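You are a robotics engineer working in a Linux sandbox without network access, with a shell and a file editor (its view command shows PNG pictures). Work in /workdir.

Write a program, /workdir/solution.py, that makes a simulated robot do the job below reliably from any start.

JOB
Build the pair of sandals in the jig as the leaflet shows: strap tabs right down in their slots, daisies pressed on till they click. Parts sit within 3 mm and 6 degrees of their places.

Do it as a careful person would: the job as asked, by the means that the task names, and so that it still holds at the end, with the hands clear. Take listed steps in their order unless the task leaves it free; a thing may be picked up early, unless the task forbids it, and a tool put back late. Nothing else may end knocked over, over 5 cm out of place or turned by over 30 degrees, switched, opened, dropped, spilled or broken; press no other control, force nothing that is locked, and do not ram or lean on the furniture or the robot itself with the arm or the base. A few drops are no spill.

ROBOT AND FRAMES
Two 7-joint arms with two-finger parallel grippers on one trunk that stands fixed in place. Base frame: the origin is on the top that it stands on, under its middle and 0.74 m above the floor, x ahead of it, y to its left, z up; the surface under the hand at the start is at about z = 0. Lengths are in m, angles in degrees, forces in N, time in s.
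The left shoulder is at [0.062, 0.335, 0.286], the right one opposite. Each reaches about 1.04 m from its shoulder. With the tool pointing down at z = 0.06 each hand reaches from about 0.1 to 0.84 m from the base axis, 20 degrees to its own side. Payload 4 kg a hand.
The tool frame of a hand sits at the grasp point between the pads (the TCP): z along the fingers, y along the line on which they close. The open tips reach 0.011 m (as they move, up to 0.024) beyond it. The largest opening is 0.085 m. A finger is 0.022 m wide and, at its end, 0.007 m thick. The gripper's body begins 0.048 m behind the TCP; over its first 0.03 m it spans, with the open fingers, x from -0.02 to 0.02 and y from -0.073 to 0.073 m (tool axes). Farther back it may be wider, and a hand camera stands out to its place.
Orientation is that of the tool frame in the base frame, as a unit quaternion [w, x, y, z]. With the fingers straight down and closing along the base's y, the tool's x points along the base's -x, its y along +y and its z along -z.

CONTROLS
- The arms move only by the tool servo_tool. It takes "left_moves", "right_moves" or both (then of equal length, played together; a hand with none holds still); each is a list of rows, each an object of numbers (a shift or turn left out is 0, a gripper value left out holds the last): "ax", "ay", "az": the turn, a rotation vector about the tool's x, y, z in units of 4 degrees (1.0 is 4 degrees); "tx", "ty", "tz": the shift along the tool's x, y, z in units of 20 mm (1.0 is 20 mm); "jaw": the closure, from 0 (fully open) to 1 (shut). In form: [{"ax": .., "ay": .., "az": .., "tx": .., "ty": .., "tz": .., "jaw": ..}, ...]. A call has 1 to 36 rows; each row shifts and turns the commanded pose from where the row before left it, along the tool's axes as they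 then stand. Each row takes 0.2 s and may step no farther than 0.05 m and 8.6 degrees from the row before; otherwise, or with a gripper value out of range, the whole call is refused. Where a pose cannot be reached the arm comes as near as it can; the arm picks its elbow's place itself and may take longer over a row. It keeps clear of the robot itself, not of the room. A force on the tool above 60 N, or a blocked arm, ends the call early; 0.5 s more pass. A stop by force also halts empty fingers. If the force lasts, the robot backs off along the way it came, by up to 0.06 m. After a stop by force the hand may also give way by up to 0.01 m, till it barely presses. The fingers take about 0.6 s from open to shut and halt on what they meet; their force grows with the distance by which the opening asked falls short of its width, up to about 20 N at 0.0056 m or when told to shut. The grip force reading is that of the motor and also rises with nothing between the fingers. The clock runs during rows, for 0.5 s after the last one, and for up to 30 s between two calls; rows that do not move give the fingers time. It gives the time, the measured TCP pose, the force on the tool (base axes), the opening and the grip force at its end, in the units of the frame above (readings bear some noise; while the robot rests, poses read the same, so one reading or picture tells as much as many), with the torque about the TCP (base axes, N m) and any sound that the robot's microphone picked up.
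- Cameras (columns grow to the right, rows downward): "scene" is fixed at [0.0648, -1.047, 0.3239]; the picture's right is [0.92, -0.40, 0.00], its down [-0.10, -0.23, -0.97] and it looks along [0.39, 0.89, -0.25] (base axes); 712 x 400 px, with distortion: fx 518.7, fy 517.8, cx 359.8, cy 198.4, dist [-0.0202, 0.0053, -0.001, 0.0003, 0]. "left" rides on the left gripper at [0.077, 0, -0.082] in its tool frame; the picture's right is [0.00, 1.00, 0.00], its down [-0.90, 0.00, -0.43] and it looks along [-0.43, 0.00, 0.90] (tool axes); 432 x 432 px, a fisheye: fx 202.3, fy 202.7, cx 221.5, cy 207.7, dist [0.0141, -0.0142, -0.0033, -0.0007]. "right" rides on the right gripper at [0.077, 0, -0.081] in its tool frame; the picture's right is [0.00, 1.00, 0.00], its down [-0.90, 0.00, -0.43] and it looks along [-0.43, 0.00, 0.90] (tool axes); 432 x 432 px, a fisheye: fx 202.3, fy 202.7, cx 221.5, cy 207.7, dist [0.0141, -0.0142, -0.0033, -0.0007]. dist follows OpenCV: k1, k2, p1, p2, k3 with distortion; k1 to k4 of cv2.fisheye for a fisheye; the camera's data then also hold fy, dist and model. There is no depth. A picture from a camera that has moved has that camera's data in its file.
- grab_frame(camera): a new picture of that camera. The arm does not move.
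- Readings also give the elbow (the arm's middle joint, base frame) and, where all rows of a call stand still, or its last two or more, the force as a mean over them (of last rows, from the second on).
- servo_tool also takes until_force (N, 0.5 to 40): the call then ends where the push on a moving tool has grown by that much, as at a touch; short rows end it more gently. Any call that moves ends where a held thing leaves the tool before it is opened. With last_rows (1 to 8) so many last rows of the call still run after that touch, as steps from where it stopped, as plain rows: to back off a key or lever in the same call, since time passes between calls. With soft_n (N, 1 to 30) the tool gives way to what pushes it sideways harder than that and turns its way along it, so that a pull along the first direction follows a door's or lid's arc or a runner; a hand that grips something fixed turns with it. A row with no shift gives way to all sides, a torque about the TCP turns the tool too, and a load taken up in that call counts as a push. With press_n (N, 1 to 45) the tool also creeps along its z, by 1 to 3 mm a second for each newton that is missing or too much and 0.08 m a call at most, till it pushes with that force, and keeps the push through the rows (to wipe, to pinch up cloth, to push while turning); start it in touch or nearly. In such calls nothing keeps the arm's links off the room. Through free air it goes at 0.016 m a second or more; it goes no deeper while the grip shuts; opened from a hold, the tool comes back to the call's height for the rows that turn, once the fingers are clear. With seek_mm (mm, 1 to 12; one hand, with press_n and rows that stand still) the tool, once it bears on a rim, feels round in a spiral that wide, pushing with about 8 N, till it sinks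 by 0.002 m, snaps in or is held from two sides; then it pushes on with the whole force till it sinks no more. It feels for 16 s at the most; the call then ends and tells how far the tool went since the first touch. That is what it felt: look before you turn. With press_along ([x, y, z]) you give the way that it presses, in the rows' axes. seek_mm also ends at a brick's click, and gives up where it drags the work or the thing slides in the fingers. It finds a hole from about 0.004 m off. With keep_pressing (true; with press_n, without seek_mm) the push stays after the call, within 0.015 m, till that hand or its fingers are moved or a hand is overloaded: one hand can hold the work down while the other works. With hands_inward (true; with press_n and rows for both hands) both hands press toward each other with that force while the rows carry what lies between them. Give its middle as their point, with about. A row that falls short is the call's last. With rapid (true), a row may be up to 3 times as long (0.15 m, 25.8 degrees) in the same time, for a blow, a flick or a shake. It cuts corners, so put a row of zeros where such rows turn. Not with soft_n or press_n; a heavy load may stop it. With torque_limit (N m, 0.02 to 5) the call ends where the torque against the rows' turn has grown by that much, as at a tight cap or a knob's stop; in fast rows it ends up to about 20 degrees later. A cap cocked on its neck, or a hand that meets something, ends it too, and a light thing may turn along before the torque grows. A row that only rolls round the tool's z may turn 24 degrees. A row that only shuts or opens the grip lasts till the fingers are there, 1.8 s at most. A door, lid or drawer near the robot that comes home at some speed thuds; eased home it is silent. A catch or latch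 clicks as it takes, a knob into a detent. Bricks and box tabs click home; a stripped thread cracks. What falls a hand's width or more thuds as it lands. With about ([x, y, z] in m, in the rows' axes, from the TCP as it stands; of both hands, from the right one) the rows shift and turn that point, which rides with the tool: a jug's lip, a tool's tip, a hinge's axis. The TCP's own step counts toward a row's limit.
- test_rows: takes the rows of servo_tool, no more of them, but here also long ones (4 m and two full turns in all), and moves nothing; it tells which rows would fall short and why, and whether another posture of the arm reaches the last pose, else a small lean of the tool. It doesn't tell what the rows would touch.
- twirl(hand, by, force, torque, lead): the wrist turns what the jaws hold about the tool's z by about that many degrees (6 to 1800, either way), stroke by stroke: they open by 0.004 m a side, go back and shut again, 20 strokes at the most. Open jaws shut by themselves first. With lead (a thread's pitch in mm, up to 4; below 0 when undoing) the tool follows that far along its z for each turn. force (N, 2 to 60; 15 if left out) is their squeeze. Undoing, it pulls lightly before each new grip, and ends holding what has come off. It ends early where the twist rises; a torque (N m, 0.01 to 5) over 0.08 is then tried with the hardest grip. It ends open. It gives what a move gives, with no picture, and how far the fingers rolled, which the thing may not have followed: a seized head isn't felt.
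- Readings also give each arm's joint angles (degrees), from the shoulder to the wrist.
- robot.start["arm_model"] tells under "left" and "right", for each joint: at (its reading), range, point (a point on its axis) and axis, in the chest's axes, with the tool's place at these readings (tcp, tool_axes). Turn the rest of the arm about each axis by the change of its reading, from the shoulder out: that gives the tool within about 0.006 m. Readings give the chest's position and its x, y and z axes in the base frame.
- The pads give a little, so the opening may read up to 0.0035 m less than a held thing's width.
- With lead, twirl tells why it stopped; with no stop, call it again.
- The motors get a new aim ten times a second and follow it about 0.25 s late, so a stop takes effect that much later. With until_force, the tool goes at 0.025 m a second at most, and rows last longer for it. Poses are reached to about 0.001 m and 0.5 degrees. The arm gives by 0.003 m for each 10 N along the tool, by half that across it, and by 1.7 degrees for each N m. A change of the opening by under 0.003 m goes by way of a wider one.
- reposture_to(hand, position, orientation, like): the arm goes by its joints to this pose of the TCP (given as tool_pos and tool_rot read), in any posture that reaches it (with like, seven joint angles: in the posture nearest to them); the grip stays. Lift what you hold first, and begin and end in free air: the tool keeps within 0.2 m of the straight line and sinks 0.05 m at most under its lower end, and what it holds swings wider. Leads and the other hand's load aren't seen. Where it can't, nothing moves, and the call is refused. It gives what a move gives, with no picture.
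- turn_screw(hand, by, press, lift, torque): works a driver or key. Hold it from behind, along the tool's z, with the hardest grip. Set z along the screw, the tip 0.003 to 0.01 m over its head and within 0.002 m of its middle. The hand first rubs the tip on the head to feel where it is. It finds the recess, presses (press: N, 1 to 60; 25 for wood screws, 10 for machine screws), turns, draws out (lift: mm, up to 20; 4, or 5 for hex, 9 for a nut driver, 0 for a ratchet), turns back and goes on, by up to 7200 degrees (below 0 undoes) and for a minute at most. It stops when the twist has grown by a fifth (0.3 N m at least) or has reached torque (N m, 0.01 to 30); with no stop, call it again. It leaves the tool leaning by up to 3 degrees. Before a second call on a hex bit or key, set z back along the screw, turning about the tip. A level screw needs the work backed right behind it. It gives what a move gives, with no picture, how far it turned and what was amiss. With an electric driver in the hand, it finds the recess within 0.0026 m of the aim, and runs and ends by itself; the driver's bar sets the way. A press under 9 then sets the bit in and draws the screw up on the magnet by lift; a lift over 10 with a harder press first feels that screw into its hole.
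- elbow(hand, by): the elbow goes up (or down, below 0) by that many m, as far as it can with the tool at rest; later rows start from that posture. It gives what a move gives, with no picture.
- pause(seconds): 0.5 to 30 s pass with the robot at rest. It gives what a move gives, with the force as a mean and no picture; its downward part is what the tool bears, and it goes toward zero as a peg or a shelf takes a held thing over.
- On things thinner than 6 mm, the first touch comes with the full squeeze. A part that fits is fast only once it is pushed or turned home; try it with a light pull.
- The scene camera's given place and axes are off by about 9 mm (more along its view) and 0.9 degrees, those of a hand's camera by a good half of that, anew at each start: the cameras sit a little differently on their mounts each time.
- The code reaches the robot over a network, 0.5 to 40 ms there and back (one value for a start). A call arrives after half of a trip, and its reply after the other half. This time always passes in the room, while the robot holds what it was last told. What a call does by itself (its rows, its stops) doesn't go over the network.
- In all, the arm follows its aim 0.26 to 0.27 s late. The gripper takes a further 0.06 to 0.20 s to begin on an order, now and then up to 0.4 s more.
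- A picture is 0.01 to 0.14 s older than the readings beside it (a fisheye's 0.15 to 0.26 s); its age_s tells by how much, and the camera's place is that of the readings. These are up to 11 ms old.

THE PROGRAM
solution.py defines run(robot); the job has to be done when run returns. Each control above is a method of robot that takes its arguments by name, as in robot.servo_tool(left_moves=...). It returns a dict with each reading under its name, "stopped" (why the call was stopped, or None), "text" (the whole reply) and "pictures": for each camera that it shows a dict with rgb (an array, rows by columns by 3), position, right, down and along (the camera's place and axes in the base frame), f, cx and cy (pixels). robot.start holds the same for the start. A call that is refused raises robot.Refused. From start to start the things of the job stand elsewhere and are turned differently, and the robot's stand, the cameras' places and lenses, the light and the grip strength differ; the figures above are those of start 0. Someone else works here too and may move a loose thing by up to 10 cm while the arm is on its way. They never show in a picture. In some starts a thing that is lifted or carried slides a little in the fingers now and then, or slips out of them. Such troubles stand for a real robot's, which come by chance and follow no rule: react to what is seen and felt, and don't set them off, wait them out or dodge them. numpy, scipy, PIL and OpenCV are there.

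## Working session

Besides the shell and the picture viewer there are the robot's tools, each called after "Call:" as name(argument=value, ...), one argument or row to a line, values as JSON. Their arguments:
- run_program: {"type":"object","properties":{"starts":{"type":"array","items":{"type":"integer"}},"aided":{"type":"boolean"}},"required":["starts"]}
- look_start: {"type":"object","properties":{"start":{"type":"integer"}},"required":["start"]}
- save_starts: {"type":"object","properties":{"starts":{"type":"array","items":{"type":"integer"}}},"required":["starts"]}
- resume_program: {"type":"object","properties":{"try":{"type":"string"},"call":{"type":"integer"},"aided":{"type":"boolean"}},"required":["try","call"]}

Start 0 reads:
clock: 0.0
left_tool_pos: [0.3757, 0.0201, 0.2545]
left_tool_rot: [0.0, 0.0, 1.0, 0.0]
left_wrist_force: [-0.4, 0.0, 0.0]
left_ft_torque: [0.01, 0.03, 0.04]
left_gripper_width: 0.0853
left_finger_force: 0.1
left_joint angles: [26.0, 23.3, -26.5, 89.9, 10.8, 69.4, 125.6]
left_elbow: [0.2074, 0.2644, 0.6741]
right_tool_pos: [0.439, -0.3204, 0.2867]
right_tool_rot: [0.0, 0.0, 1.0, 0.0]
right_wrist_force: [-1.3, -0.3, 0.4]
right_ft_torque: [0.01, 0.0, 0.03]
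right_gripper_width: 0.0852
right_finger_force: 0.1
right_joint angles: [-50.9, 40.6, -92.5, 96.3, 40.7, 86.8, 135.0]
right_elbow: [0.2227, -0.5437, 0.6104]
chest position: [-0.0002, -0.0, 0.2858]
chest axes: [[1.0, 0.0004, 0.0], [-0.0004, 1.0, 0.0], [0.0, 0.0, 1.0]]
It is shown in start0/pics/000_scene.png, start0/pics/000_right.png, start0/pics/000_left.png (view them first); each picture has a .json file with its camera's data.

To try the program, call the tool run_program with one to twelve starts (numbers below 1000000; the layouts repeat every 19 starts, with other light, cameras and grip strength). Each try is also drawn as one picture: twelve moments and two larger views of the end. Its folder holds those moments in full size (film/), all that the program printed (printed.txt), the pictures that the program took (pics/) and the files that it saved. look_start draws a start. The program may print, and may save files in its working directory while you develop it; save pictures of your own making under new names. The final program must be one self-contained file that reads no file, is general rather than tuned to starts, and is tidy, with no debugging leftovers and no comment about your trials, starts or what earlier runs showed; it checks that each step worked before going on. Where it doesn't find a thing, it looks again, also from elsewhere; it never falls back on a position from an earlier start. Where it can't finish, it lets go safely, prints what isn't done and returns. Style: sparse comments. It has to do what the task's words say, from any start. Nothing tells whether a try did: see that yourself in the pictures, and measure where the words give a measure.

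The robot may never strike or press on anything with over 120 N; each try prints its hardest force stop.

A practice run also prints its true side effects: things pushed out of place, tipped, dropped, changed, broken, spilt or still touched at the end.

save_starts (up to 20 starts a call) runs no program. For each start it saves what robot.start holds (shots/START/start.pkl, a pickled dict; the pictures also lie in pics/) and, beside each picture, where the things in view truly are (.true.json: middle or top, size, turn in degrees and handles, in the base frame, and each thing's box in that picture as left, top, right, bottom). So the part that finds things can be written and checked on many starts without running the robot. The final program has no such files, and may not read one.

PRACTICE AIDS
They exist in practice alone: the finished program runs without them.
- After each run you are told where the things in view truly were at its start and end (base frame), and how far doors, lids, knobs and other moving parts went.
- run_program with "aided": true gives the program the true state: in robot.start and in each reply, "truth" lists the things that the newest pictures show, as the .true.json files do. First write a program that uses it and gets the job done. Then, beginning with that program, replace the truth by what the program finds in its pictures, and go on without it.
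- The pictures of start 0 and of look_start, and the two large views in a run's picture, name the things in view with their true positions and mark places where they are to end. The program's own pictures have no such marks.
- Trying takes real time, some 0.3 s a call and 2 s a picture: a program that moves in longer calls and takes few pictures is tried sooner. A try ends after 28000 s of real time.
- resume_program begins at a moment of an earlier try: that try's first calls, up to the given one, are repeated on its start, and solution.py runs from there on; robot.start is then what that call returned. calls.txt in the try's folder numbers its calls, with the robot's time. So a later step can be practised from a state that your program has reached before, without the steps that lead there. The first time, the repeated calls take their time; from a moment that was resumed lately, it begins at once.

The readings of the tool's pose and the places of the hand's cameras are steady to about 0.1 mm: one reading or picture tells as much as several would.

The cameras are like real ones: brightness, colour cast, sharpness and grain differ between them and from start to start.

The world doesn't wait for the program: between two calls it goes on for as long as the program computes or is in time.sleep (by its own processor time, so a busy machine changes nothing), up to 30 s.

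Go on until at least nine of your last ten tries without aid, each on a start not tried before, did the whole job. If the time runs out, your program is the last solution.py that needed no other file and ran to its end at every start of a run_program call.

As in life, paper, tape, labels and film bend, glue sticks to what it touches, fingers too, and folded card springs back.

```bash
cd /workdir; ls -laR . | head -50; cat start0/pics/*.json; nproc; free -g
```

```text
.:
total 16
drwxr-xr-x  4 agent agent 4096 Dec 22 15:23 .
drwxr-xr-x 22 root  root  4096 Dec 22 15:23 ..
drwxr-xr-x  2 agent agent 4096 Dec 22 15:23 pics
drwxr-xr-x  3 agent agent 4096 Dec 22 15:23 start0

./pics:
total 8
drwxr-xr-x 2 agent agent 4096 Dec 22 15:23 .
drwxr-xr-x 4 agent agent 4096 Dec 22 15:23 ..

./start0:
total 12
drwxr-xr-x 3 agent agent 4096 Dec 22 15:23 .
drwxr-xr-x 4 agent agent 4096 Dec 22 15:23 ..
drwxr-xr-x 2 agent agent 4096 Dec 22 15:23 pics

./start0/pics:
total 876
drwxr-xr-x 2 agent agent   4096 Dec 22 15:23 .
drwxr-xr-x 3 agent agent   4096 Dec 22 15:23 ..
-rw-r--r-- 1 agent agent    271 Jan  1  1970 000_left.json
-rw-r--r-- 1 agent agent 253154 Jan  1  1970 000_left.png
-rw-r--r-- 1 agent agent    275 Jan  1  1970 000_right.json
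-rw-r--r-- 1 agent agent 253601 Jan  1  1970 000_right.png
-rw-r--r-- 1 agent agent    274 Jan  1  1970 000_scene.json
-rw-r--r-- 1 agent agent 364904 Jan  1  1970 000_scene.png
{"position": [0.299, 0.0199, 0.336], "right": [0.0001, 1.0, -0.0005], "down": [0.9028, 0.0001, 0.4301], "along": [0.4301, -0.0006, -0.9028], "f": 202.3, "cx": 221.5, "cy": 207.7, "fy": 202.7, "dist": [0.0141, -0.0142, -0.0033, -0.0007], "model": "fisheye", "age_s": 0.24}{"position": [0.3621, -0.3203, 0.3685], "right": [0.0007, 1.0, 0.0003], "down": [0.9026, -0.0008, 0.4305], "along": [0.4305, -0.0001, -0.9026], "f": 202.3, "cx": 221.5, "cy": 207.7, "fy": 202.7, "dist": [0.0141, -0.0142, -0.0033, -0.0007], "model": "fisheye", "age_s": 0.231}{"position": [0.0648, -1.047, 0.3239], "right": [0.9164, -0.4003, 0.0], "down": [-0.0988, -0.2262, -0.969], "along": [0.3879, 0.888, -0.2469], "f": 518.7, "cx": 359.8, "cy": 198.4, "fy": 517.8, "dist": [-0.0202, 0.0053, -0.001, 0.0003, 0], "model": "radial", "age_s": 0.112}2
               total        used        free      shared  buff/cache   available
Mem:               3           0           3           0           0           3
Swap:              0           0           0
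```

View /workdir/start0/pics/000_scene.png

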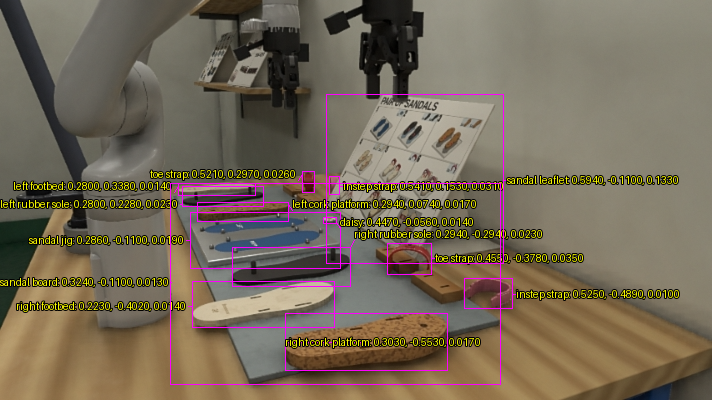

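View /workdir/start0/pics/000_right.png

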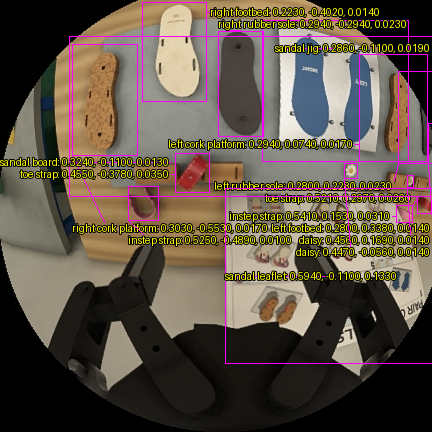

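View /workdir/start0/pics/000_left.png

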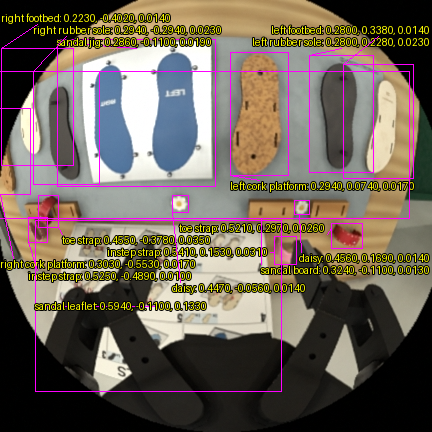

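Call:
save_starts(
  starts=[0,1,2,3,4,5,6,7,8,9,10,11,12,13,14,15,16,17,18],
)

```text
shots/0: start.pkl, pics/000_scene.true.json, pics/000_right.true.json, pics/000_left.true.json
shots/1: start.pkl, pics/000_scene.true.json, pics/000_right.true.json, pics/000_left.true.json
shots/2: start.pkl, pics/000_scene.true.json, pics/000_right.true.json, pics/000_left.true.json
shots/3: start.pkl, pics/000_scene.true.json, pics/000_right.true.json, pics/000_left.true.json
shots/4: start.pkl, pics/000_scene.true.json, pics/000_right.true.json, pics/000_left.true.json
shots/5: start.pkl, pics/000_scene.true.json, pics/000_right.true.json, pics/000_left.true.json
shots/6: start.pkl, pics/000_scene.true.json, pics/000_right.true.json, pics/000_left.true.json
shots/7: start.pkl, pics/000_scene.true.json, pics/000_right.true.json, pics/000_left.true.json
shots/8: start.pkl, pics/000_scene.true.json, pics/000_right.true.json, pics/000_left.true.json
shots/9: start.pkl, pics/000_scene.true.json, pics/000_right.true.json, pics/000_left.true.json
shots/10: start.pkl, pics/000_scene.true.json, pics/000_right.true.json, pics/000_left.true.json
shots/11: start.pkl, pics/000_scene.true.json, pics/000_right.true.json, pics/000_left.true.json
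shots/12: start.pkl, pics/000_scene.true.json, pics/000_right.true.json, pics/000_left.true.json
shots/13: start.pkl, pics/000_scene.true.json, pics/000_right.true.json, pics/000_left.true.json
shots/14: start.pkl, pics/000_scene.true.json, pics/000_right.true.json, pics/000_left.true.json
shots/15: start.pkl, pics/000_scene.true.json, pics/000_right.true.json, pics/000_left.true.json
shots/16: start.pkl, pics/000_scene.true.json, pics/000_right.true.json, pics/000_left.true.json
shots/17: start.pkl, pics/000_scene.true.json, pics/000_right.true.json, pics/000_left.true.json
shots/18: start.pkl, pics/000_scene.true.json, pics/000_right.true.json, pics/000_left.true.json
```

```bash
cd /workdir; ls -R shots/0; cat shots/0/pics/000_left.true.json; echo; python3 -c "
import pickle
d=pickle.load(open('shots/0/start.pkl','rb'))
for k,v in d.items():
    if k=='pictures':
        for c,p in v.items(): print(c,{a:(b if a!='rgb' else b.shape) for a,b in p.items()})
    else: print(k,repr(v))
"; python3 -c "import cv2,scipy,numpy,sys;print(cv2.__version__,scipy.__version__,numpy.__version__,sys.version)"; pip list 2>/dev/null; which gcc g++ cc
```

```text
shots/0:
pics
start.pkl

shots/0/pics:
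000_left.json
000_left.png
000_left.true.json
000_right.json
000_right.png
000_right.true.json
000_scene.json
000_scene.png
000_scene.true.json
{"time_s": 0.0, "things": [{"name": "sandal jig", "centre": [0.286, -0.11, 0.019], "size": [0.23, 0.23, 0.02], "yaw": -90.0, "tilt": 0, "foot_top_z": [0.009, 0.029], "box": [57, 39, 215, 186]}, {"name": "left rubber sole", "centre": [0.28, 0.228, 0.023], "size": [0.076, 0.195, 0.028], "yaw": 98.0, "tilt": 0, "foot_top_z": [0.009, 0.038], "box": [309, 55, 373, 172]}, {"name": "left cork platform", "centre": [0.294, 0.074, 0.017], "size": [0.076, 0.195, 0.016], "yaw": -90.0, "tilt": 0, "foot_top_z": [0.009, 0.025], "box": [230, 52, 288, 175]}, {"name": "left footbed", "centre": [0.28, 0.338, 0.014], "size": [0.076, 0.195, 0.009], "yaw": -91.0, "tilt": 0, "foot_top_z": [0.009, 0.018], "box": [343, 64, 413, 178]}, {"name": "toe strap", "centre": [0.521, 0.297, 0.026], "size": [0.064, 0.028, 0.051], "yaw": 75.0, "tilt": 0, "foot_top_z": [0.0, 0.051], "box": [331, 223, 362, 248]}, {"name": "instep strap", "centre": [0.541, 0.153, 0.031], "size": [0.053, 0.02, 0.062], "yaw": 75.0, "tilt": 0, "foot_top_z": [0.0, 0.062], "box": [274, 236, 296, 264]}, {"name": "right rubber sole", "centre": [0.294, -0.294, 0.023], "size": [0.076, 0.195, 0.028], "yaw": -90.0, "tilt": 0, "foot_top_z": [0.009, 0.038], "box": [33, 71, 99, 184]}, {"name": "right cork platform", "centre": [0.303, -0.553, 0.017], "size": [0.076, 0.195, 0.016], "yaw": -99.0, "tilt": 0, "foot_top_z": [0.009, 0.025], "box": [-4, 108, 30, 194]}, {"name": "right footbed", "centre": [0.223, -0.402, 0.014], "size": [0.076, 0.195, 0.009], "yaw": -89.0, "tilt": 0, "foot_top_z": [0.009, 0.018], "box": [1, 48, 73, 165]}, {"name": "toe strap", "centre": [0.455, -0.378, 0.035], "size": [0.064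, 0.028, 0.051], "yaw": 142.0, "tilt": 3, "foot_top_z": [0.009, 0.062], "box": [38, 195, 58, 227]}, {"name": "instep strap", "centre": [0.525, -0.489, 0.01], "size": [0.053, 0.02, 0.062], "yaw": 110.0, "tilt": 90, "foot_top_z": [0.0, 0.02], "box": [28, 217, 47, 242]}, {"name": "daisy", "centre": [0.456, 0.169, 0.014], "size": [0.028, 0.028, 0.01], "yaw": 64.0, "tilt": 0, "foot_top_z": [0.009, 0.02], "box": [294, 200, 309, 214]}, {"name": "daisy", "centre": [0.447, -0.056, 0.014], "size": [0.028, 0.028, 0.01], "yaw": -49.0, "tilt": 0, "foot_top_z": [0.009, 0.02], "box": [172, 195, 188, 212]}, {"name": "sandal board", "centre": [0.324, -0.11, 0.013], "size": [0.9, 0.325, 0.025], "yaw": -90.0, "tilt": 0, "foot_top_z": [0.0, 0.025], "box": [-5, 71, 409, 218]}, {"name": "sandal leaflet", "centre": [0.594, -0.11, 0.133], "size": [0.42, 0.193, 0.265], "yaw": -90.0, "tilt": 0, "foot_top_z": [0.0, 0.265], "box": [35, 220, 281, 391]}]}
stopped None
text 'clock: 0.0\nleft_tool_pos: [0.3757, 0.0201, 0.2545]\nleft_tool_rot: [0.0, 0.0, 1.0, 0.0]\nleft_wrist_force: [-0.4, 0.0, 0.0]\nleft_ft_torque: [0.01, 0.03, 0.04]\nleft_gripper_width: 0.0853\nleft_finger_force: 0.1\nleft_joint angles: [26.0, 23.3, -26.5, 89.9, 10.8, 69.4, 125.6]\nleft_elbow: [0.2074, 0.2644, 0.6741]\nright_tool_pos: [0.439, -0.3204, 0.2867]\nright_tool_rot: [0.0, 0.0, 1.0, 0.0]\nright_wrist_force: [-1.3, -0.3, 0.4]\nright_ft_torque: [0.01, 0.0, 0.03]\nright_gripper_width: 0.0852\nright_finger_force: 0.1\nright_joint angles: [-50.9, 40.6, -92.5, 96.3, 40.7, 86.8, 135.0]\nright_elbow: [0.2227, -0.5437, 0.6104]\nchest position: [-0.0002, -0.0, 0.2858]\nchest axes: [[1.0, 0.0004, 0.0], [-0.0004, 1.0, 0.0], [0.0, 0.0, 1.0]]'
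clock 0.0
left_tool_pos [0.3757, 0.0201, 0.2545]
left_tool_rot [0.0, 0.0, 1.0, 0.0]
left_wrist_force [-0.4, 0.0, 0.0]
left_ft_torque [0.01, 0.03, 0.04]
left_gripper_width 0.0853
left_finger_force 0.1
left_joint angles [26.0, 23.3, -26.5, 89.9, 10.8, 69.4, 125.6]
left_elbow [0.2074, 0.2644, 0.6741]
right_tool_pos [0.439, -0.3204, 0.2867]
right_tool_rot [0.0, 0.0, 1.0, 0.0]
right_wrist_force [-1.3, -0.3, 0.4]
right_ft_torque [0.01, 0.0, 0.03]
right_gripper_width 0.0852
right_finger_force 0.1
right_joint angles [-50.9, 40.6, -92.5, 96.3, 40.7, 86.8, 135.0]
right_elbow [0.2227, -0.5437, 0.6104]
chest position [-0.0002, -0.0, 0.2858]
chest axes [[1.0, 0.0004, 0.0], [-0.0004, 1.0, 0.0], [0.0, 0.0, 1.0]]
scene {'position': array([ 0.0648, -1.047 ,  0.3239]), 'right': array([ 0.9164, -0.4003,  0.    ]), 'down': array([-0.0988, -0.2262, -0.969 ]), 'along': array([ 0.3879,  0.888 , -0.2469]), 'f': 518.7, 'cx': 359.8, 'cy': 198.4, 'fy': 517.8, 'dist': array([-0.0202,  0.0053, -0.001 ,  0.0003,  0.    ]), 'model': 'radial', 'age_s': 0.112, 'rgb': (400, 712, 3)}
right {'position': array([ 0.3621, -0.3203,  0.3685]), 'right': array([7.e-04, 1.e+00, 3.e-04]), 'down': array([ 9.026e-01, -8.000e-04,  4.305e-01]), 'along': array([ 4.305e-01, -1.000e-04, -9.026e-01]), 'f': 202.3, 'cx': 221.5, 'cy': 207.7, 'fy': 202.7, 'dist': array([ 0.0141, -0.0142, -0.0033, -0.0007]), 'model': 'fisheye', 'age_s': 0.231, 'rgb': (432, 432, 3)}
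left {'position': array([0.299 , 0.0199, 0.336 ]), 'right': array([ 1.e-04,  1.e+00, -5.e-04]), 'down': array([9.028e-01, 1.000e-04, 4.301e-01]), 'along': array([ 4.301e-01, -6.000e-04, -9.028e-01]), 'f': 202.3, 'cx': 221.5, 'cy': 207.7, 'fy': 202.7, 'dist': array([ 0.0141, -0.0142, -0.0033, -0.0007]), 'model': 'fisheye', 'age_s': 0.24, 'rgb': (432, 432, 3)}
arm_model {'left': {'at': [25.97, 23.26, -26.51, 89.91, 10.82, 69.38, 125.55], 'range': [[-175.0, 175.0], [-126.0, 126.0], [-175.0, 175.0], [2.0, 145.0], [-175.0, 175.0], [-117.0, 117.0], [-175.0, 175.0]], 'point': [[0.06, 0.33, -0.1283], [0.0624, 0.3348, 0.0], [0.1398, 0.3042, 0.1933], [0.2097, 0.2638, 0.3877], [0.3183, 0.1011, 0.3155], [0.3758, 0.0203, 0.2782], [0.3756, 0.0201, 0.1107]], 'axis': [[0.0, 0.0, -1.0], [0.4379, 0.899, 0.0], [0.3551, -0.1729, 0.9187], [0.7605, 0.625, -0.1763], [0.5442, -0.7615, -0.352], [0.8135, 0.5816, -0.0005], [-0.0003, -0.0005, -1.0]], 'slides': [False, False, False, False, False, False, False], 'tcp': [0.3756, 0.0201, -0.0313], 'tool_axes': [[-1.0, -0.0002, 0.0003], [-0.0002, 1.0, -0.0005], [-0.0003, -0.0005, -1.0]]}, 'right': {'at': [-50.93, 40.64, -92.46, 96.28, 40.69, 86.8, 134.97], 'range': [[-175.0, 175.0], [-126.0, 126.0], [-175.0, 175.0], [2.0, 145.0], [-175.0, 175.0], [-117.0, 117.0], [-175.0, 175.0]], 'point': [[0.06, -0.33, -0.1283], [0.0558, -0.3334, 0.0], [0.1372, -0.4438, 0.1597], [0.2203, -0.5466, 0.3235], [0.3642, -0.3958, 0.3161], [0.4388, -0.3208, 0.3102], [0.4388, -0.3207, 0.1428]], 'axis': [[0.0, 0.0, 1.0], [0.7764, 0.6303, 0.0], [-0.4105, 0.5056, -0.7588], [-0.5111, 0.5616, 0.6507], [-0.7057, -0.7064, 0.0553], [-0.7075, 0.7068, -0.0004], [-0.0006, -0.0001, 1.0]], 'slides': [False, False, False, False, False, False, False], 'tcp': [0.4389, -0.3207, 0.0007], 'tool_axes':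 [[-1.0, 0.0001, -0.0006], [0.0001, 1.0, 0.0001], [0.0006, 0.0001, -1.0]]}}
4.12.0 1.16.1 2.3.5 3.13.15 (main, Aug  5 2026, 12:25:43) [GCC 15.3.0]which: no gcc in (/usr/local/sbin:/usr/local/bin:/usr/sbin:/usr/bin:/sbin:/bin)
which: no g++ in (/usr/local/sbin:/usr/local/bin:/usr/sbin:/usr/bin:/sbin:/bin)
which: no cc in (/usr/local/sbin:/usr/local/bin:/usr/sbin:/usr/bin:/sbin:/bin)
```

```bash
cd /workdir; mkdir -p v; cat > dump.py <<'E'
import json,pickle,sys
for s in range(19):
    th={}
    for c in ['scene','left','right']:
        for t in json.load(open(f'shots/{s}/pics/000_{c}.true.json'))['things']:
            th[(t['name'],tuple(t['centre']))]=t
    d=pickle.load(open(f'shots/{s}/start.pkl','rb'))
    print('---',s,d['left_tool_pos'],d['right_tool_pos'],d['pictures']['scene']['position'],d['chest position'])
    for k in sorted(th):
        t=th[k]; print('  ',t['name'][:14].ljust(14),*t['centre'],'|',*[int(round(x*1000)) for x in t['size']],'|',t['yaw'],t['tilt'],t['foot_top_z'],*[ (k,v) for k,v in t.items() if k not in('name','centre','size','yaw','tilt','foot_top_z','box')])
E
python3 dump.py | head -165; ls /usr/local/lib/python3.13/site-packages
```

```text
--- 0 [0.3757, 0.0201, 0.2545] [0.439, -0.3204, 0.2867] [ 0.0648 -1.047   0.3239] [-0.0002, -0.0, 0.2858]
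   daisy          0.447 -0.056 0.014 | 28 28 10 | -49.0 0 [0.009, 0.02]
   daisy          0.456 0.169 0.014 | 28 28 10 | 64.0 0 [0.009, 0.02]
   instep strap   0.525 -0.489 0.01 | 53 20 62 | 110.0 90 [0.0, 0.02]
   instep strap   0.541 0.153 0.031 | 53 20 62 | 75.0 0 [0.0, 0.062]
   left cork plat 0.294 0.074 0.017 | 76 195 16 | -90.0 0 [0.009, 0.025]
   left footbed   0.28 0.338 0.014 | 76 195 9 | -91.0 0 [0.009, 0.018]
   left rubber so 0.28 0.228 0.023 | 76 195 28 | 98.0 0 [0.009, 0.038]
   right cork pla 0.303 -0.553 0.017 | 76 195 16 | -99.0 0 [0.009, 0.025]
   right footbed  0.223 -0.402 0.014 | 76 195 9 | -89.0 0 [0.009, 0.018]
   right rubber s 0.294 -0.294 0.023 | 76 195 28 | -90.0 0 [0.009, 0.038]
   sandal board   0.324 -0.11 0.013 | 900 325 25 | -90.0 0 [0.0, 0.025]
   sandal jig     0.286 -0.11 0.019 | 230 230 20 | -90.0 0 [0.009, 0.029]
   sandal leaflet 0.594 -0.11 0.133 | 420 193 265 | -90.0 0 [0.0, 0.265]
   toe strap      0.455 -0.378 0.035 | 64 28 51 | 142.0 3 [0.009, 0.062]
   toe strap      0.521 0.297 0.026 | 64 28 51 | 75.0 0 [0.0, 0.051]
--- 1 [0.4277, 0.1687, 0.3305] [0.4715, -0.2704, 0.2498] [-0.36   -1.1317  0.4864] [-0.0001, -0.0, 0.2858]
   daisy          0.515 0.027 0.014 | 28 28 10 | -111.0 0 [0.009, 0.02]
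   daisy          0.619 -0.279 0.005 | 28 28 10 | -74.0 0 [0.0, 0.011]
   instep strap   0.594 -0.386 0.031 | 53 20 62 | -47.0 0 [0.0, 0.062]
   instep strap   0.656 0.222 0.031 | 53 20 62 | 168.0 178 [-0.001, 0.062]
   left cork plat 0.344 0.174 0.017 | 76 195 16 | -90.0 0 [0.009, 0.025]
   left footbed   0.336 0.436 0.014 | 76 195 9 | 71.0 0 [0.009, 0.018]
   left rubber so 0.344 0.279 0.023 | 76 195 28 | -90.0 0 [0.009, 0.038]
   right cork pla 0.311 -0.463 0.017 | 76 195 16 | -135.0 7 [-0.003, 0.036]
   right footbed  0.344 -0.299 0.014 | 76 195 9 | -90.0 0 [0.009, 0.018]
   right rubber s 0.344 -0.194 0.023 | 76 195 28 | -90.0 0 [0.009, 0.038]
   sandal board   0.374 -0.01 0.013 | 900 325 25 | -90.0 0 [0.0, 0.025]
   sandal jig     0.336 -0.01 0.019 | 230 230 20 | -90.0 0 [0.009, 0.029]
   sandal leaflet 0.644 -0.01 0.133 | 420 193 265 | -90.0 0 [0.0, 0.265]
   toe strap      0.509 -0.23 0.037 | 64 28 51 | -90.0 0 [0.011, 0.062]
   toe strap      0.601 0.358 0.026 | 64 28 51 | 94.0 0 [0.0, 0.051]
--- 2 [0.5416, 0.0451, 0.3074] [0.4491, -0.4433, 0.3553] [-0.0228 -1.0364  0.5056] [0.0, 0.0001, 0.2858]
   daisy          0.426 -0.324 0.014 | 28 28 10 | 89.0 0 [0.009, 0.02]
   daisy          0.461 -0.043 0.014 | 28 28 10 | 140.0 0 [0.009, 0.02]
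   instep strap   0.366 -0.432 0.04 | 53 20 62 | 162.0 0 [0.009, 0.071]
   instep strap   0.459 0.11 0.042 | 53 20 62 | -90.0 0 [0.011, 0.073]
   left cork plat 0.294 0.074 0.017 | 76 195 16 | -90.0 0 [0.009, 0.025]
   left footbed   0.27 0.333 0.014 | 76 195 9 | 109.0 0 [0.009, 0.018]
   left rubber so 0.294 0.179 0.023 | 76 195 28 | -90.0 0 [0.009, 0.038]
   right cork pla 0.388 -0.57 0.016 | 76 195 16 | -73.0 9 [-0.002, 0.033]
   right footbed  0.224 -0.398 0.014 | 76 195 9 | 89.0 0 [0.009, 0.018]
   right rubber s 0.294 -0.294 0.023 | 76 195 28 | -90.0 0 [0.009, 0.038]
   sandal board   0.324 -0.11 0.013 | 900 325 25 | -90.0 0 [0.0, 0.025]
   sandal jig     0.286 -0.11 0.019 | 230 230 20 | -90.0 0 [0.009, 0.029]
   sandal leaflet 0.594 -0.11 0.133 | 420 193 265 | -90.0 0 [0.0, 0.265]
   toe strap      0.511 -0.369 0.03 | 64 28 51 | -136.0 9 [0.0, 0.06]
   toe strap      0.511 0.262 0.026 | 64 28 51 | 78.0 0 [0.0, 0.051]
--- 3 [0.4518, 0.0855, 0.3401] [0.465, -0.3476, 0.3043] [-0.0716 -0.9156  0.5419] [-0.0001, -0.0, 0.2857]
   daisy          0.579 0.248 0.005 | 28 28 10 | -158.0 0 [0.0, 0.011]
   daisy          0.683 -0.388 0.005 | 28 28 10 | -159.0 0 [0.0, 0.011]
   instep strap   0.488 0.202 0.04 | 53 20 62 | -130.0 0 [0.009, 0.071]
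   instep strap   0.572 -0.428 0.01 | 53 20 62 | -91.0 90 [0.0, 0.02]
   left cork plat 0.344 0.124 0.017 | 76 195 16 | -90.0 0 [0.009, 0.025]
   left footbed   0.352 0.414 0.012 | 76 195 9 | -28.0 5 [-0.002, 0.025]
   left rubber so 0.344 0.229 0.023 | 76 195 28 | -90.0 0 [0.009, 0.038]
   right cork pla 0.394 -0.519 0.016 | 76 195 16 | -26.0 5 [-0.001, 0.034]
   right footbed  0.248 -0.408 0.014 | 76 195 9 | -3.0 0 [0.009, 0.018]
   right rubber s 0.344 -0.244 0.023 | 76 195 28 | -90.0 0 [0.009, 0.038]
   sandal board   0.374 -0.06 0.013 | 900 325 25 | -90.0 0 [0.0, 0.025]
   sandal jig     0.336 -0.06 0.019 | 230 230 20 | -90.0 0 [0.009, 0.029]
   sandal leaflet 0.647 -0.033 0.133 | 420 193 265 | -90.0 0 [0.0, 0.265]
   toe strap      0.496 -0.198 0.035 | 64 28 51 | 132.0 0 [0.009, 0.06]
   toe strap      0.508 0.395 0.03 | 64 28 51 | 86.0 9 [0.0, 0.06]
--- 4 [0.4474, 0.1061, 0.2662] [0.5062, -0.3136, 0.2757] [0.0725 0.966  0.4265] [0.0001, 0.0001, 0.2858]
   daisy          0.407 -0.387 0.014 | 28 28 10 | -68.0 0 [0.009, 0.02]
   daisy          0.608 0.247 0.005 | 28 28 10 | 0.0 0 [0.0, 0.011]
   instep strap   0.474 0.197 0.04 | 53 20 62 | -82.0 0 [0.009, 0.071]
   instep strap   0.567 -0.409 0.031 | 53 20 62 | -164.0 0 [0.0, 0.062]
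   left cork plat 0.344 0.174 0.017 | 76 195 16 | -90.0 0 [0.009, 0.025]
   left footbed   0.37 0.474 0.011 | 76 195 9 | -32.0 4 [-0.002, 0.023]
   left rubber so 0.344 0.279 0.023 | 76 195 28 | -90.0 0 [0.009, 0.038]
   right cork pla 0.257 -0.439 0.017 | 76 195 16 | -117.0 0 [0.009, 0.025]
   right footbed  0.344 -0.299 0.014 | 76 195 9 | -90.0 0 [0.009, 0.018]
   right rubber s 0.344 -0.194 0.023 | 76 195 28 | -90.0 0 [0.009, 0.038]
   sandal board   0.374 -0.01 0.013 | 900 325 25 | -90.0 0 [0.0, 0.025]
   sandal jig     0.336 -0.01 0.019 | 230 230 20 | -90.0 0 [0.009, 0.029]
   sandal leaflet 0.644 -0.01 0.133 | 420 193 265 | -90.0 0 [0.0, 0.265]
   toe strap      0.509 -0.23 0.037 | 64 28 51 | -90.0 0 [0.011, 0.062]
   toe strap      0.66 0.342 0.014 | 64 28 51 | -71.0 90 [0.0, 0.028]
--- 5 [0.5433, 0.0036, 0.3453] [0.4095, -0.3576, 0.3342] [ 0.059  -1.0972  0.3656] [-0.0001, -0.0001, 0.2859]
   daisy          0.425 0.179 0.014 | 28 28 10 | 138.0 0 [0.009, 0.02]
   daisy          0.51 -0.189 0.014 | 28 28 10 | -151.0 0 [0.009, 0.02]
   instep strap   0.42 -0.537 0.04 | 53 20 62 | -116.0 0 [0.009, 0.071]
   instep strap   0.455 0.101 0.04 | 53 20 62 | -30.0 0 [0.009, 0.071]
   left cork plat 0.344 0.024 0.017 | 76 195 16 | -90.0 0 [0.009, 0.025]
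   left footbed   0.448 0.297 0.012 | 76 195 9 | 105.0 11 [-0.004, 0.028]
   left rubber so 0.243 0.135 0.023 | 76 195 28 | 97.0 0 [0.009, 0.038]
   right cork pla 0.28 -0.626 0.015 | 76 195 16 | 107.0 7 [-0.001, 0.031]
   right footbed  0.344 -0.449 0.014 | 76 195 9 | -90.0 0 [0.009, 0.018]
   right rubber s 0.344 -0.344 0.023 | 76 195 28 | -90.0 0 [0.009, 0.038]
   sandal board   0.374 -0.16 0.013 | 900 325 25 | -90.0 0 [0.0, 0.025]
   sandal jig     0.336 -0.16 0.019 | 230 230 20 | -90.0 0 [0.009, 0.029]
   sandal leaflet 0.644 -0.16 0.133 | 420 193 265 | -90.0 0 [0.0, 0.265]
   toe strap      0.501 -0.427 0.035 | 64 28 51 | -14.0 0 [0.009, 0.06]
   toe strap      0.55 0.148 0.03 | 64 28 51 | 48.0 9 [0.0, 0.06]
--- 6 [0.5433, -0.0049, 0.3243] [0.3806, -0.5038, 0.3358] [-0.6497 -1.5404  0.7755] [-0.0001, -0.0001, 0.2857]
   daisy          0.509 -0.25 0.014 | 28 28 10 | -11.0 0 [0.009, 0.02]
   daisy          0.697 0.079 0.005 | 28 28 10 | 150.0 0 [0.0, 0.011]
   instep strap   0.472 -0.59 0.04 | 53 20 62 | 71.0 0 [0.009, 0.071]
   instep strap   0.509 0.01 0.042 | 53 20 62 | -90.0 0 [0.011, 0.073]
   left cork plat 0.31 -0.028 0.017 | 76 195 16 | 93.0 0 [0.009, 0.025]
   left footbed   0.344 0.231 0.014 | 76 195 9 | -76.0 0 [0.009, 0.018]
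   left rubber so 0.344 0.079 0.023 | 76 195 28 | -90.0 0 [0.009, 0.038]
   right cork pla 0.251 -0.697 0.013 | 76 195 16 | -119.0 5 [-0.002, 0.029]
   right footbed  0.286 -0.517 0.014 | 76 195 9 | -110.0 0 [0.009, 0.018]
   right rubber s 0.344 -0.394 0.023 | 76 195 28 | -90.0 0 [0.009, 0.038]
   sandal board   0.374 -0.21 0.013 | 900 325 25 | -90.0 0 [0.0, 0.025]
   sandal jig     0.336 -0.21 0.019 | 230 230 20 | -90.0 0 [0.009, 0.029]
   sandal leaflet 0.649 -0.208 0.133 | 420 193 265 | -91.0 0 [0.0, 0.265]
   toe strap      0.509 0.13 0.037 | 64 28 51 | -90.0 0 [0.011, 0.062]
   toe strap      0.572 -0.47 0.026 | 64 28 51 | 45.0 0 [0.0, 0.051]
--- 7 [0.5762, 0.0371, 0.2758] [0.4283, -0.4022, 0.3553] [0.0281 0.8092 0.4149] [0.0, 0.0, 0.2859]
   daisy          0.434 -0.409 0.014 | 28 28 10 | -18.0 0 [0.009, 0.02]
   daisy          0.484 0.003 0.014 | 28 28 10 | -155.0 0 [0.009, 0.02]
   instep strap   0.47 -0.51 0.04 | 53 20 62 | 101.0 0 [0.009, 0.071]
   instep strap   0.557 0.147 0.031 | 53 20 62 | 107.0 0 [0.0, 0.062]
   left cork plat 0.312 0.059 0.017 | 76 195 16 | -91.0 0 [0.009, 0.025]
   left footbed   0.343 0.342 0.013 | 76 195 9 | -67.0 9 [-0.003, 0.03]
   left rubber so 0.344 0.179 0.023 | 76 195 28 | -90.0 0 [0.009, 0.038]
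   right cork pla 0.267 -0.553 0.017 | 76 195 16 | 65.0 0 [0.009, 0.025]
   right footbed  0.246 -0.399 0.014 | 76 195 9 | -96.0 0 [0.009, 0.018]
   right rubber s 0.344 -0.294 0.023 | 76 195 28 | -90.0 0 [0.009, 0.038]
   sandal board   0.374 -0.11 0.013 | 900 325 25 | -90.0 0 [0.0, 0.025]
   sandal jig     0.336 -0.11 0.019 | 230 230 20 | -90.0 0 [0.009, 0.029]
   sandal leaflet 0.644 -0.11 0.133 | 420 193 265 | -90.0 0 [0.0, 0.265]
   toe strap      0.479 0.285 0.035 | 64 28 51 | -95.0 0 [0.009, 0.06]
   toe strap      0.557 -0.374 0.026 | 64 28 51 | -96.0 0 [0.0, 0.051]
--- 8 [0.3697, -0.0695, 0.3563] [0.4372, -0.4659, 0.3183] [-0.3414 -1.2824  0.6051] [0.0001, 0.0001, 0.2858]
   daisy          0.455 -0.005 0.014 | 28 28 10 | -141.0 0 [0.009, 0.02]
   daisy          0.534 -0.431 0.005 | 28 28 10 | -94.0 0 [0.0, 0.011]
   instep strap   0.519 -0.491 0.01 | 53 20 62 | -95.0 90 [0.0, 0.02]
   instep strap   0.536 0.104 0.031 | 53 20 62 | -48.0 0 [0.0, 0.062]
   left cork plat 0.294 0.024 0.017 | 76 195 16 | -90.0 0 [0.009, 0.025]
   left footbed   0.283 0.302 0.012 | 76 195 9 | 74.0 8 [-0.001, 0.025]
   left rubber so 0.294 0.129 0.023 | 76 195 28 | -90.0 0 [0.009, 0.038]
   right cork pla 0.322 -0.622 0.015 | 76 195 16 | -113.0 8 [-0.003, 0.033]
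   right footbed  0.326 -0.455 0.014 | 76 195 9 | -95.0 0 [0.009, 0.018]
   right rubber s 0.294 -0.344 0.023 | 76 195 28 | -90.0 0 [0.009, 0.038]
   sandal board   0.324 -0.16 0.013 | 900 325 25 | -90.0 0 [0.0, 0.025]
   sandal jig     0.286 -0.16 0.019 | 230 230 20 | -90.0 0 [0.009, 0.029]
   sandal leaflet 0.594 -0.16 0.133 | 420 193 265 | -90.0 0 [0.0, 0.265]
   toe strap      0.459 -0.38 0.037 | 64 28 51 | -90.0 0 [0.011, 0.062]
   toe strap      0.544 0.191 0.026 | 64 28 51 | -120.0 0 [0.0, 0.051]
--- 9 [0.3761, 0.0039, 0.2728] [0.4187, -0.4717, 0.2726] [-0.0071 -1.0066  0.5408] [-0.0001, -0.0001, 0.2858]
   daisy          0.487 -0.563 0.013 | 28 28 10 | -46.0 39 [-0.004, 0.03]
   daisy          0.498 -0.029 0.014 | 28 28 10 | -44.0 0 [0.009, 0.02]
   instep strap   0.443 -0.416 0.019 | 53 20 62 | 105.0 90 [0.009, 0.029]
   instep strap   0.519 0.02 0.019 | 53 20 62 | 50.0 90 [0.009, 0.029]
   left cork plat 0.344 0.074 0.017 | 76 195 16 | -90.0 0 [0.009, 0.025]
   left footbed   0.426 0.362 0.012 | 76 195 9 | -165.0 4 [-0.001, 0.024]
   left rubber so 0.344 0.179 0.023 | 76 195 28 | -90.0 0 [0.009, 0.038]
   right cork pla 0.317 -0.598 0.013 | 76 195 16 | -103.0 5 [-0.002, 0.028]
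   right footbed  0.331 -0.473 0.014 | 76 195 9 | 91.0 0 [0.009, 0.018]
   right rubber s 0.344 -0.294 0.023 | 76 195 28 | -90.0 0 [0.009, 0.038]
   sandal board   0.374 -0.11 0.013 | 900 325 25 | -90.0 0 [0.0, 0.025]
   sandal jig     0.336 -0.11 0.019 | 230 230 20 | -90.0 0 [0.009, 0.029]
   sandal leaflet 0.644 -0.11 0.133 | 420 193 265 | -90.0 0 [0.0, 0.265]
   toe strap      0.489 -0.255 0.035 | 64 28 51 | 88.0 0 [0.009, 0.06]
   toe strap      0.519 0.194 0.03 | 64 28 51 | -7.0 9 [0.0, 0.06]
--- 10 [0.3761, 0.0012, 0.2767] [0.3901, -0.4907, 0.3052] [-0.1912 -1.012   0.5343] [0.0003, -0.0001, 0.2859]
   daisy          0.484 -0.205 0.014 | 28 28 10 | -73.0 0 [0.009, 0.02]
   daisy          0.61 0.17 0.005 | 28 28 10 | 176.0 0 [0.0, 0.011]
   instep strap   0.492 -0.516 0.04 | 53 20 62 | 47.0 0 [0.009, 0.071]
```

```bash
cd /workdir; python3 -c "
import cv2,numpy as np
ims=[cv2.imread(f'shots/{s}/pics/000_scene.png') for s in range(19)]
print([i.shape for i in ims])
ims=[cv2.resize(i,(712,400)) for i in ims]
cv2.imwrite('v/a.png',np.vstack([np.hstack(ims[i:i+2]) for i in (0,2,4)]))
"
```

```text
[(400, 712, 3), (400, 712, 3), (400, 712, 3), (400, 712, 3), (400, 712, 3), (400, 712, 3), (400, 712, 3), (400, 712, 3), (400, 712, 3), (400, 712, 3), (400, 712, 3), (400, 712, 3), (400, 712, 3), (400, 712, 3), (400, 712, 3), (400, 712, 3), (400, 712, 3), (400, 712, 3), (400, 712, 3)]
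```

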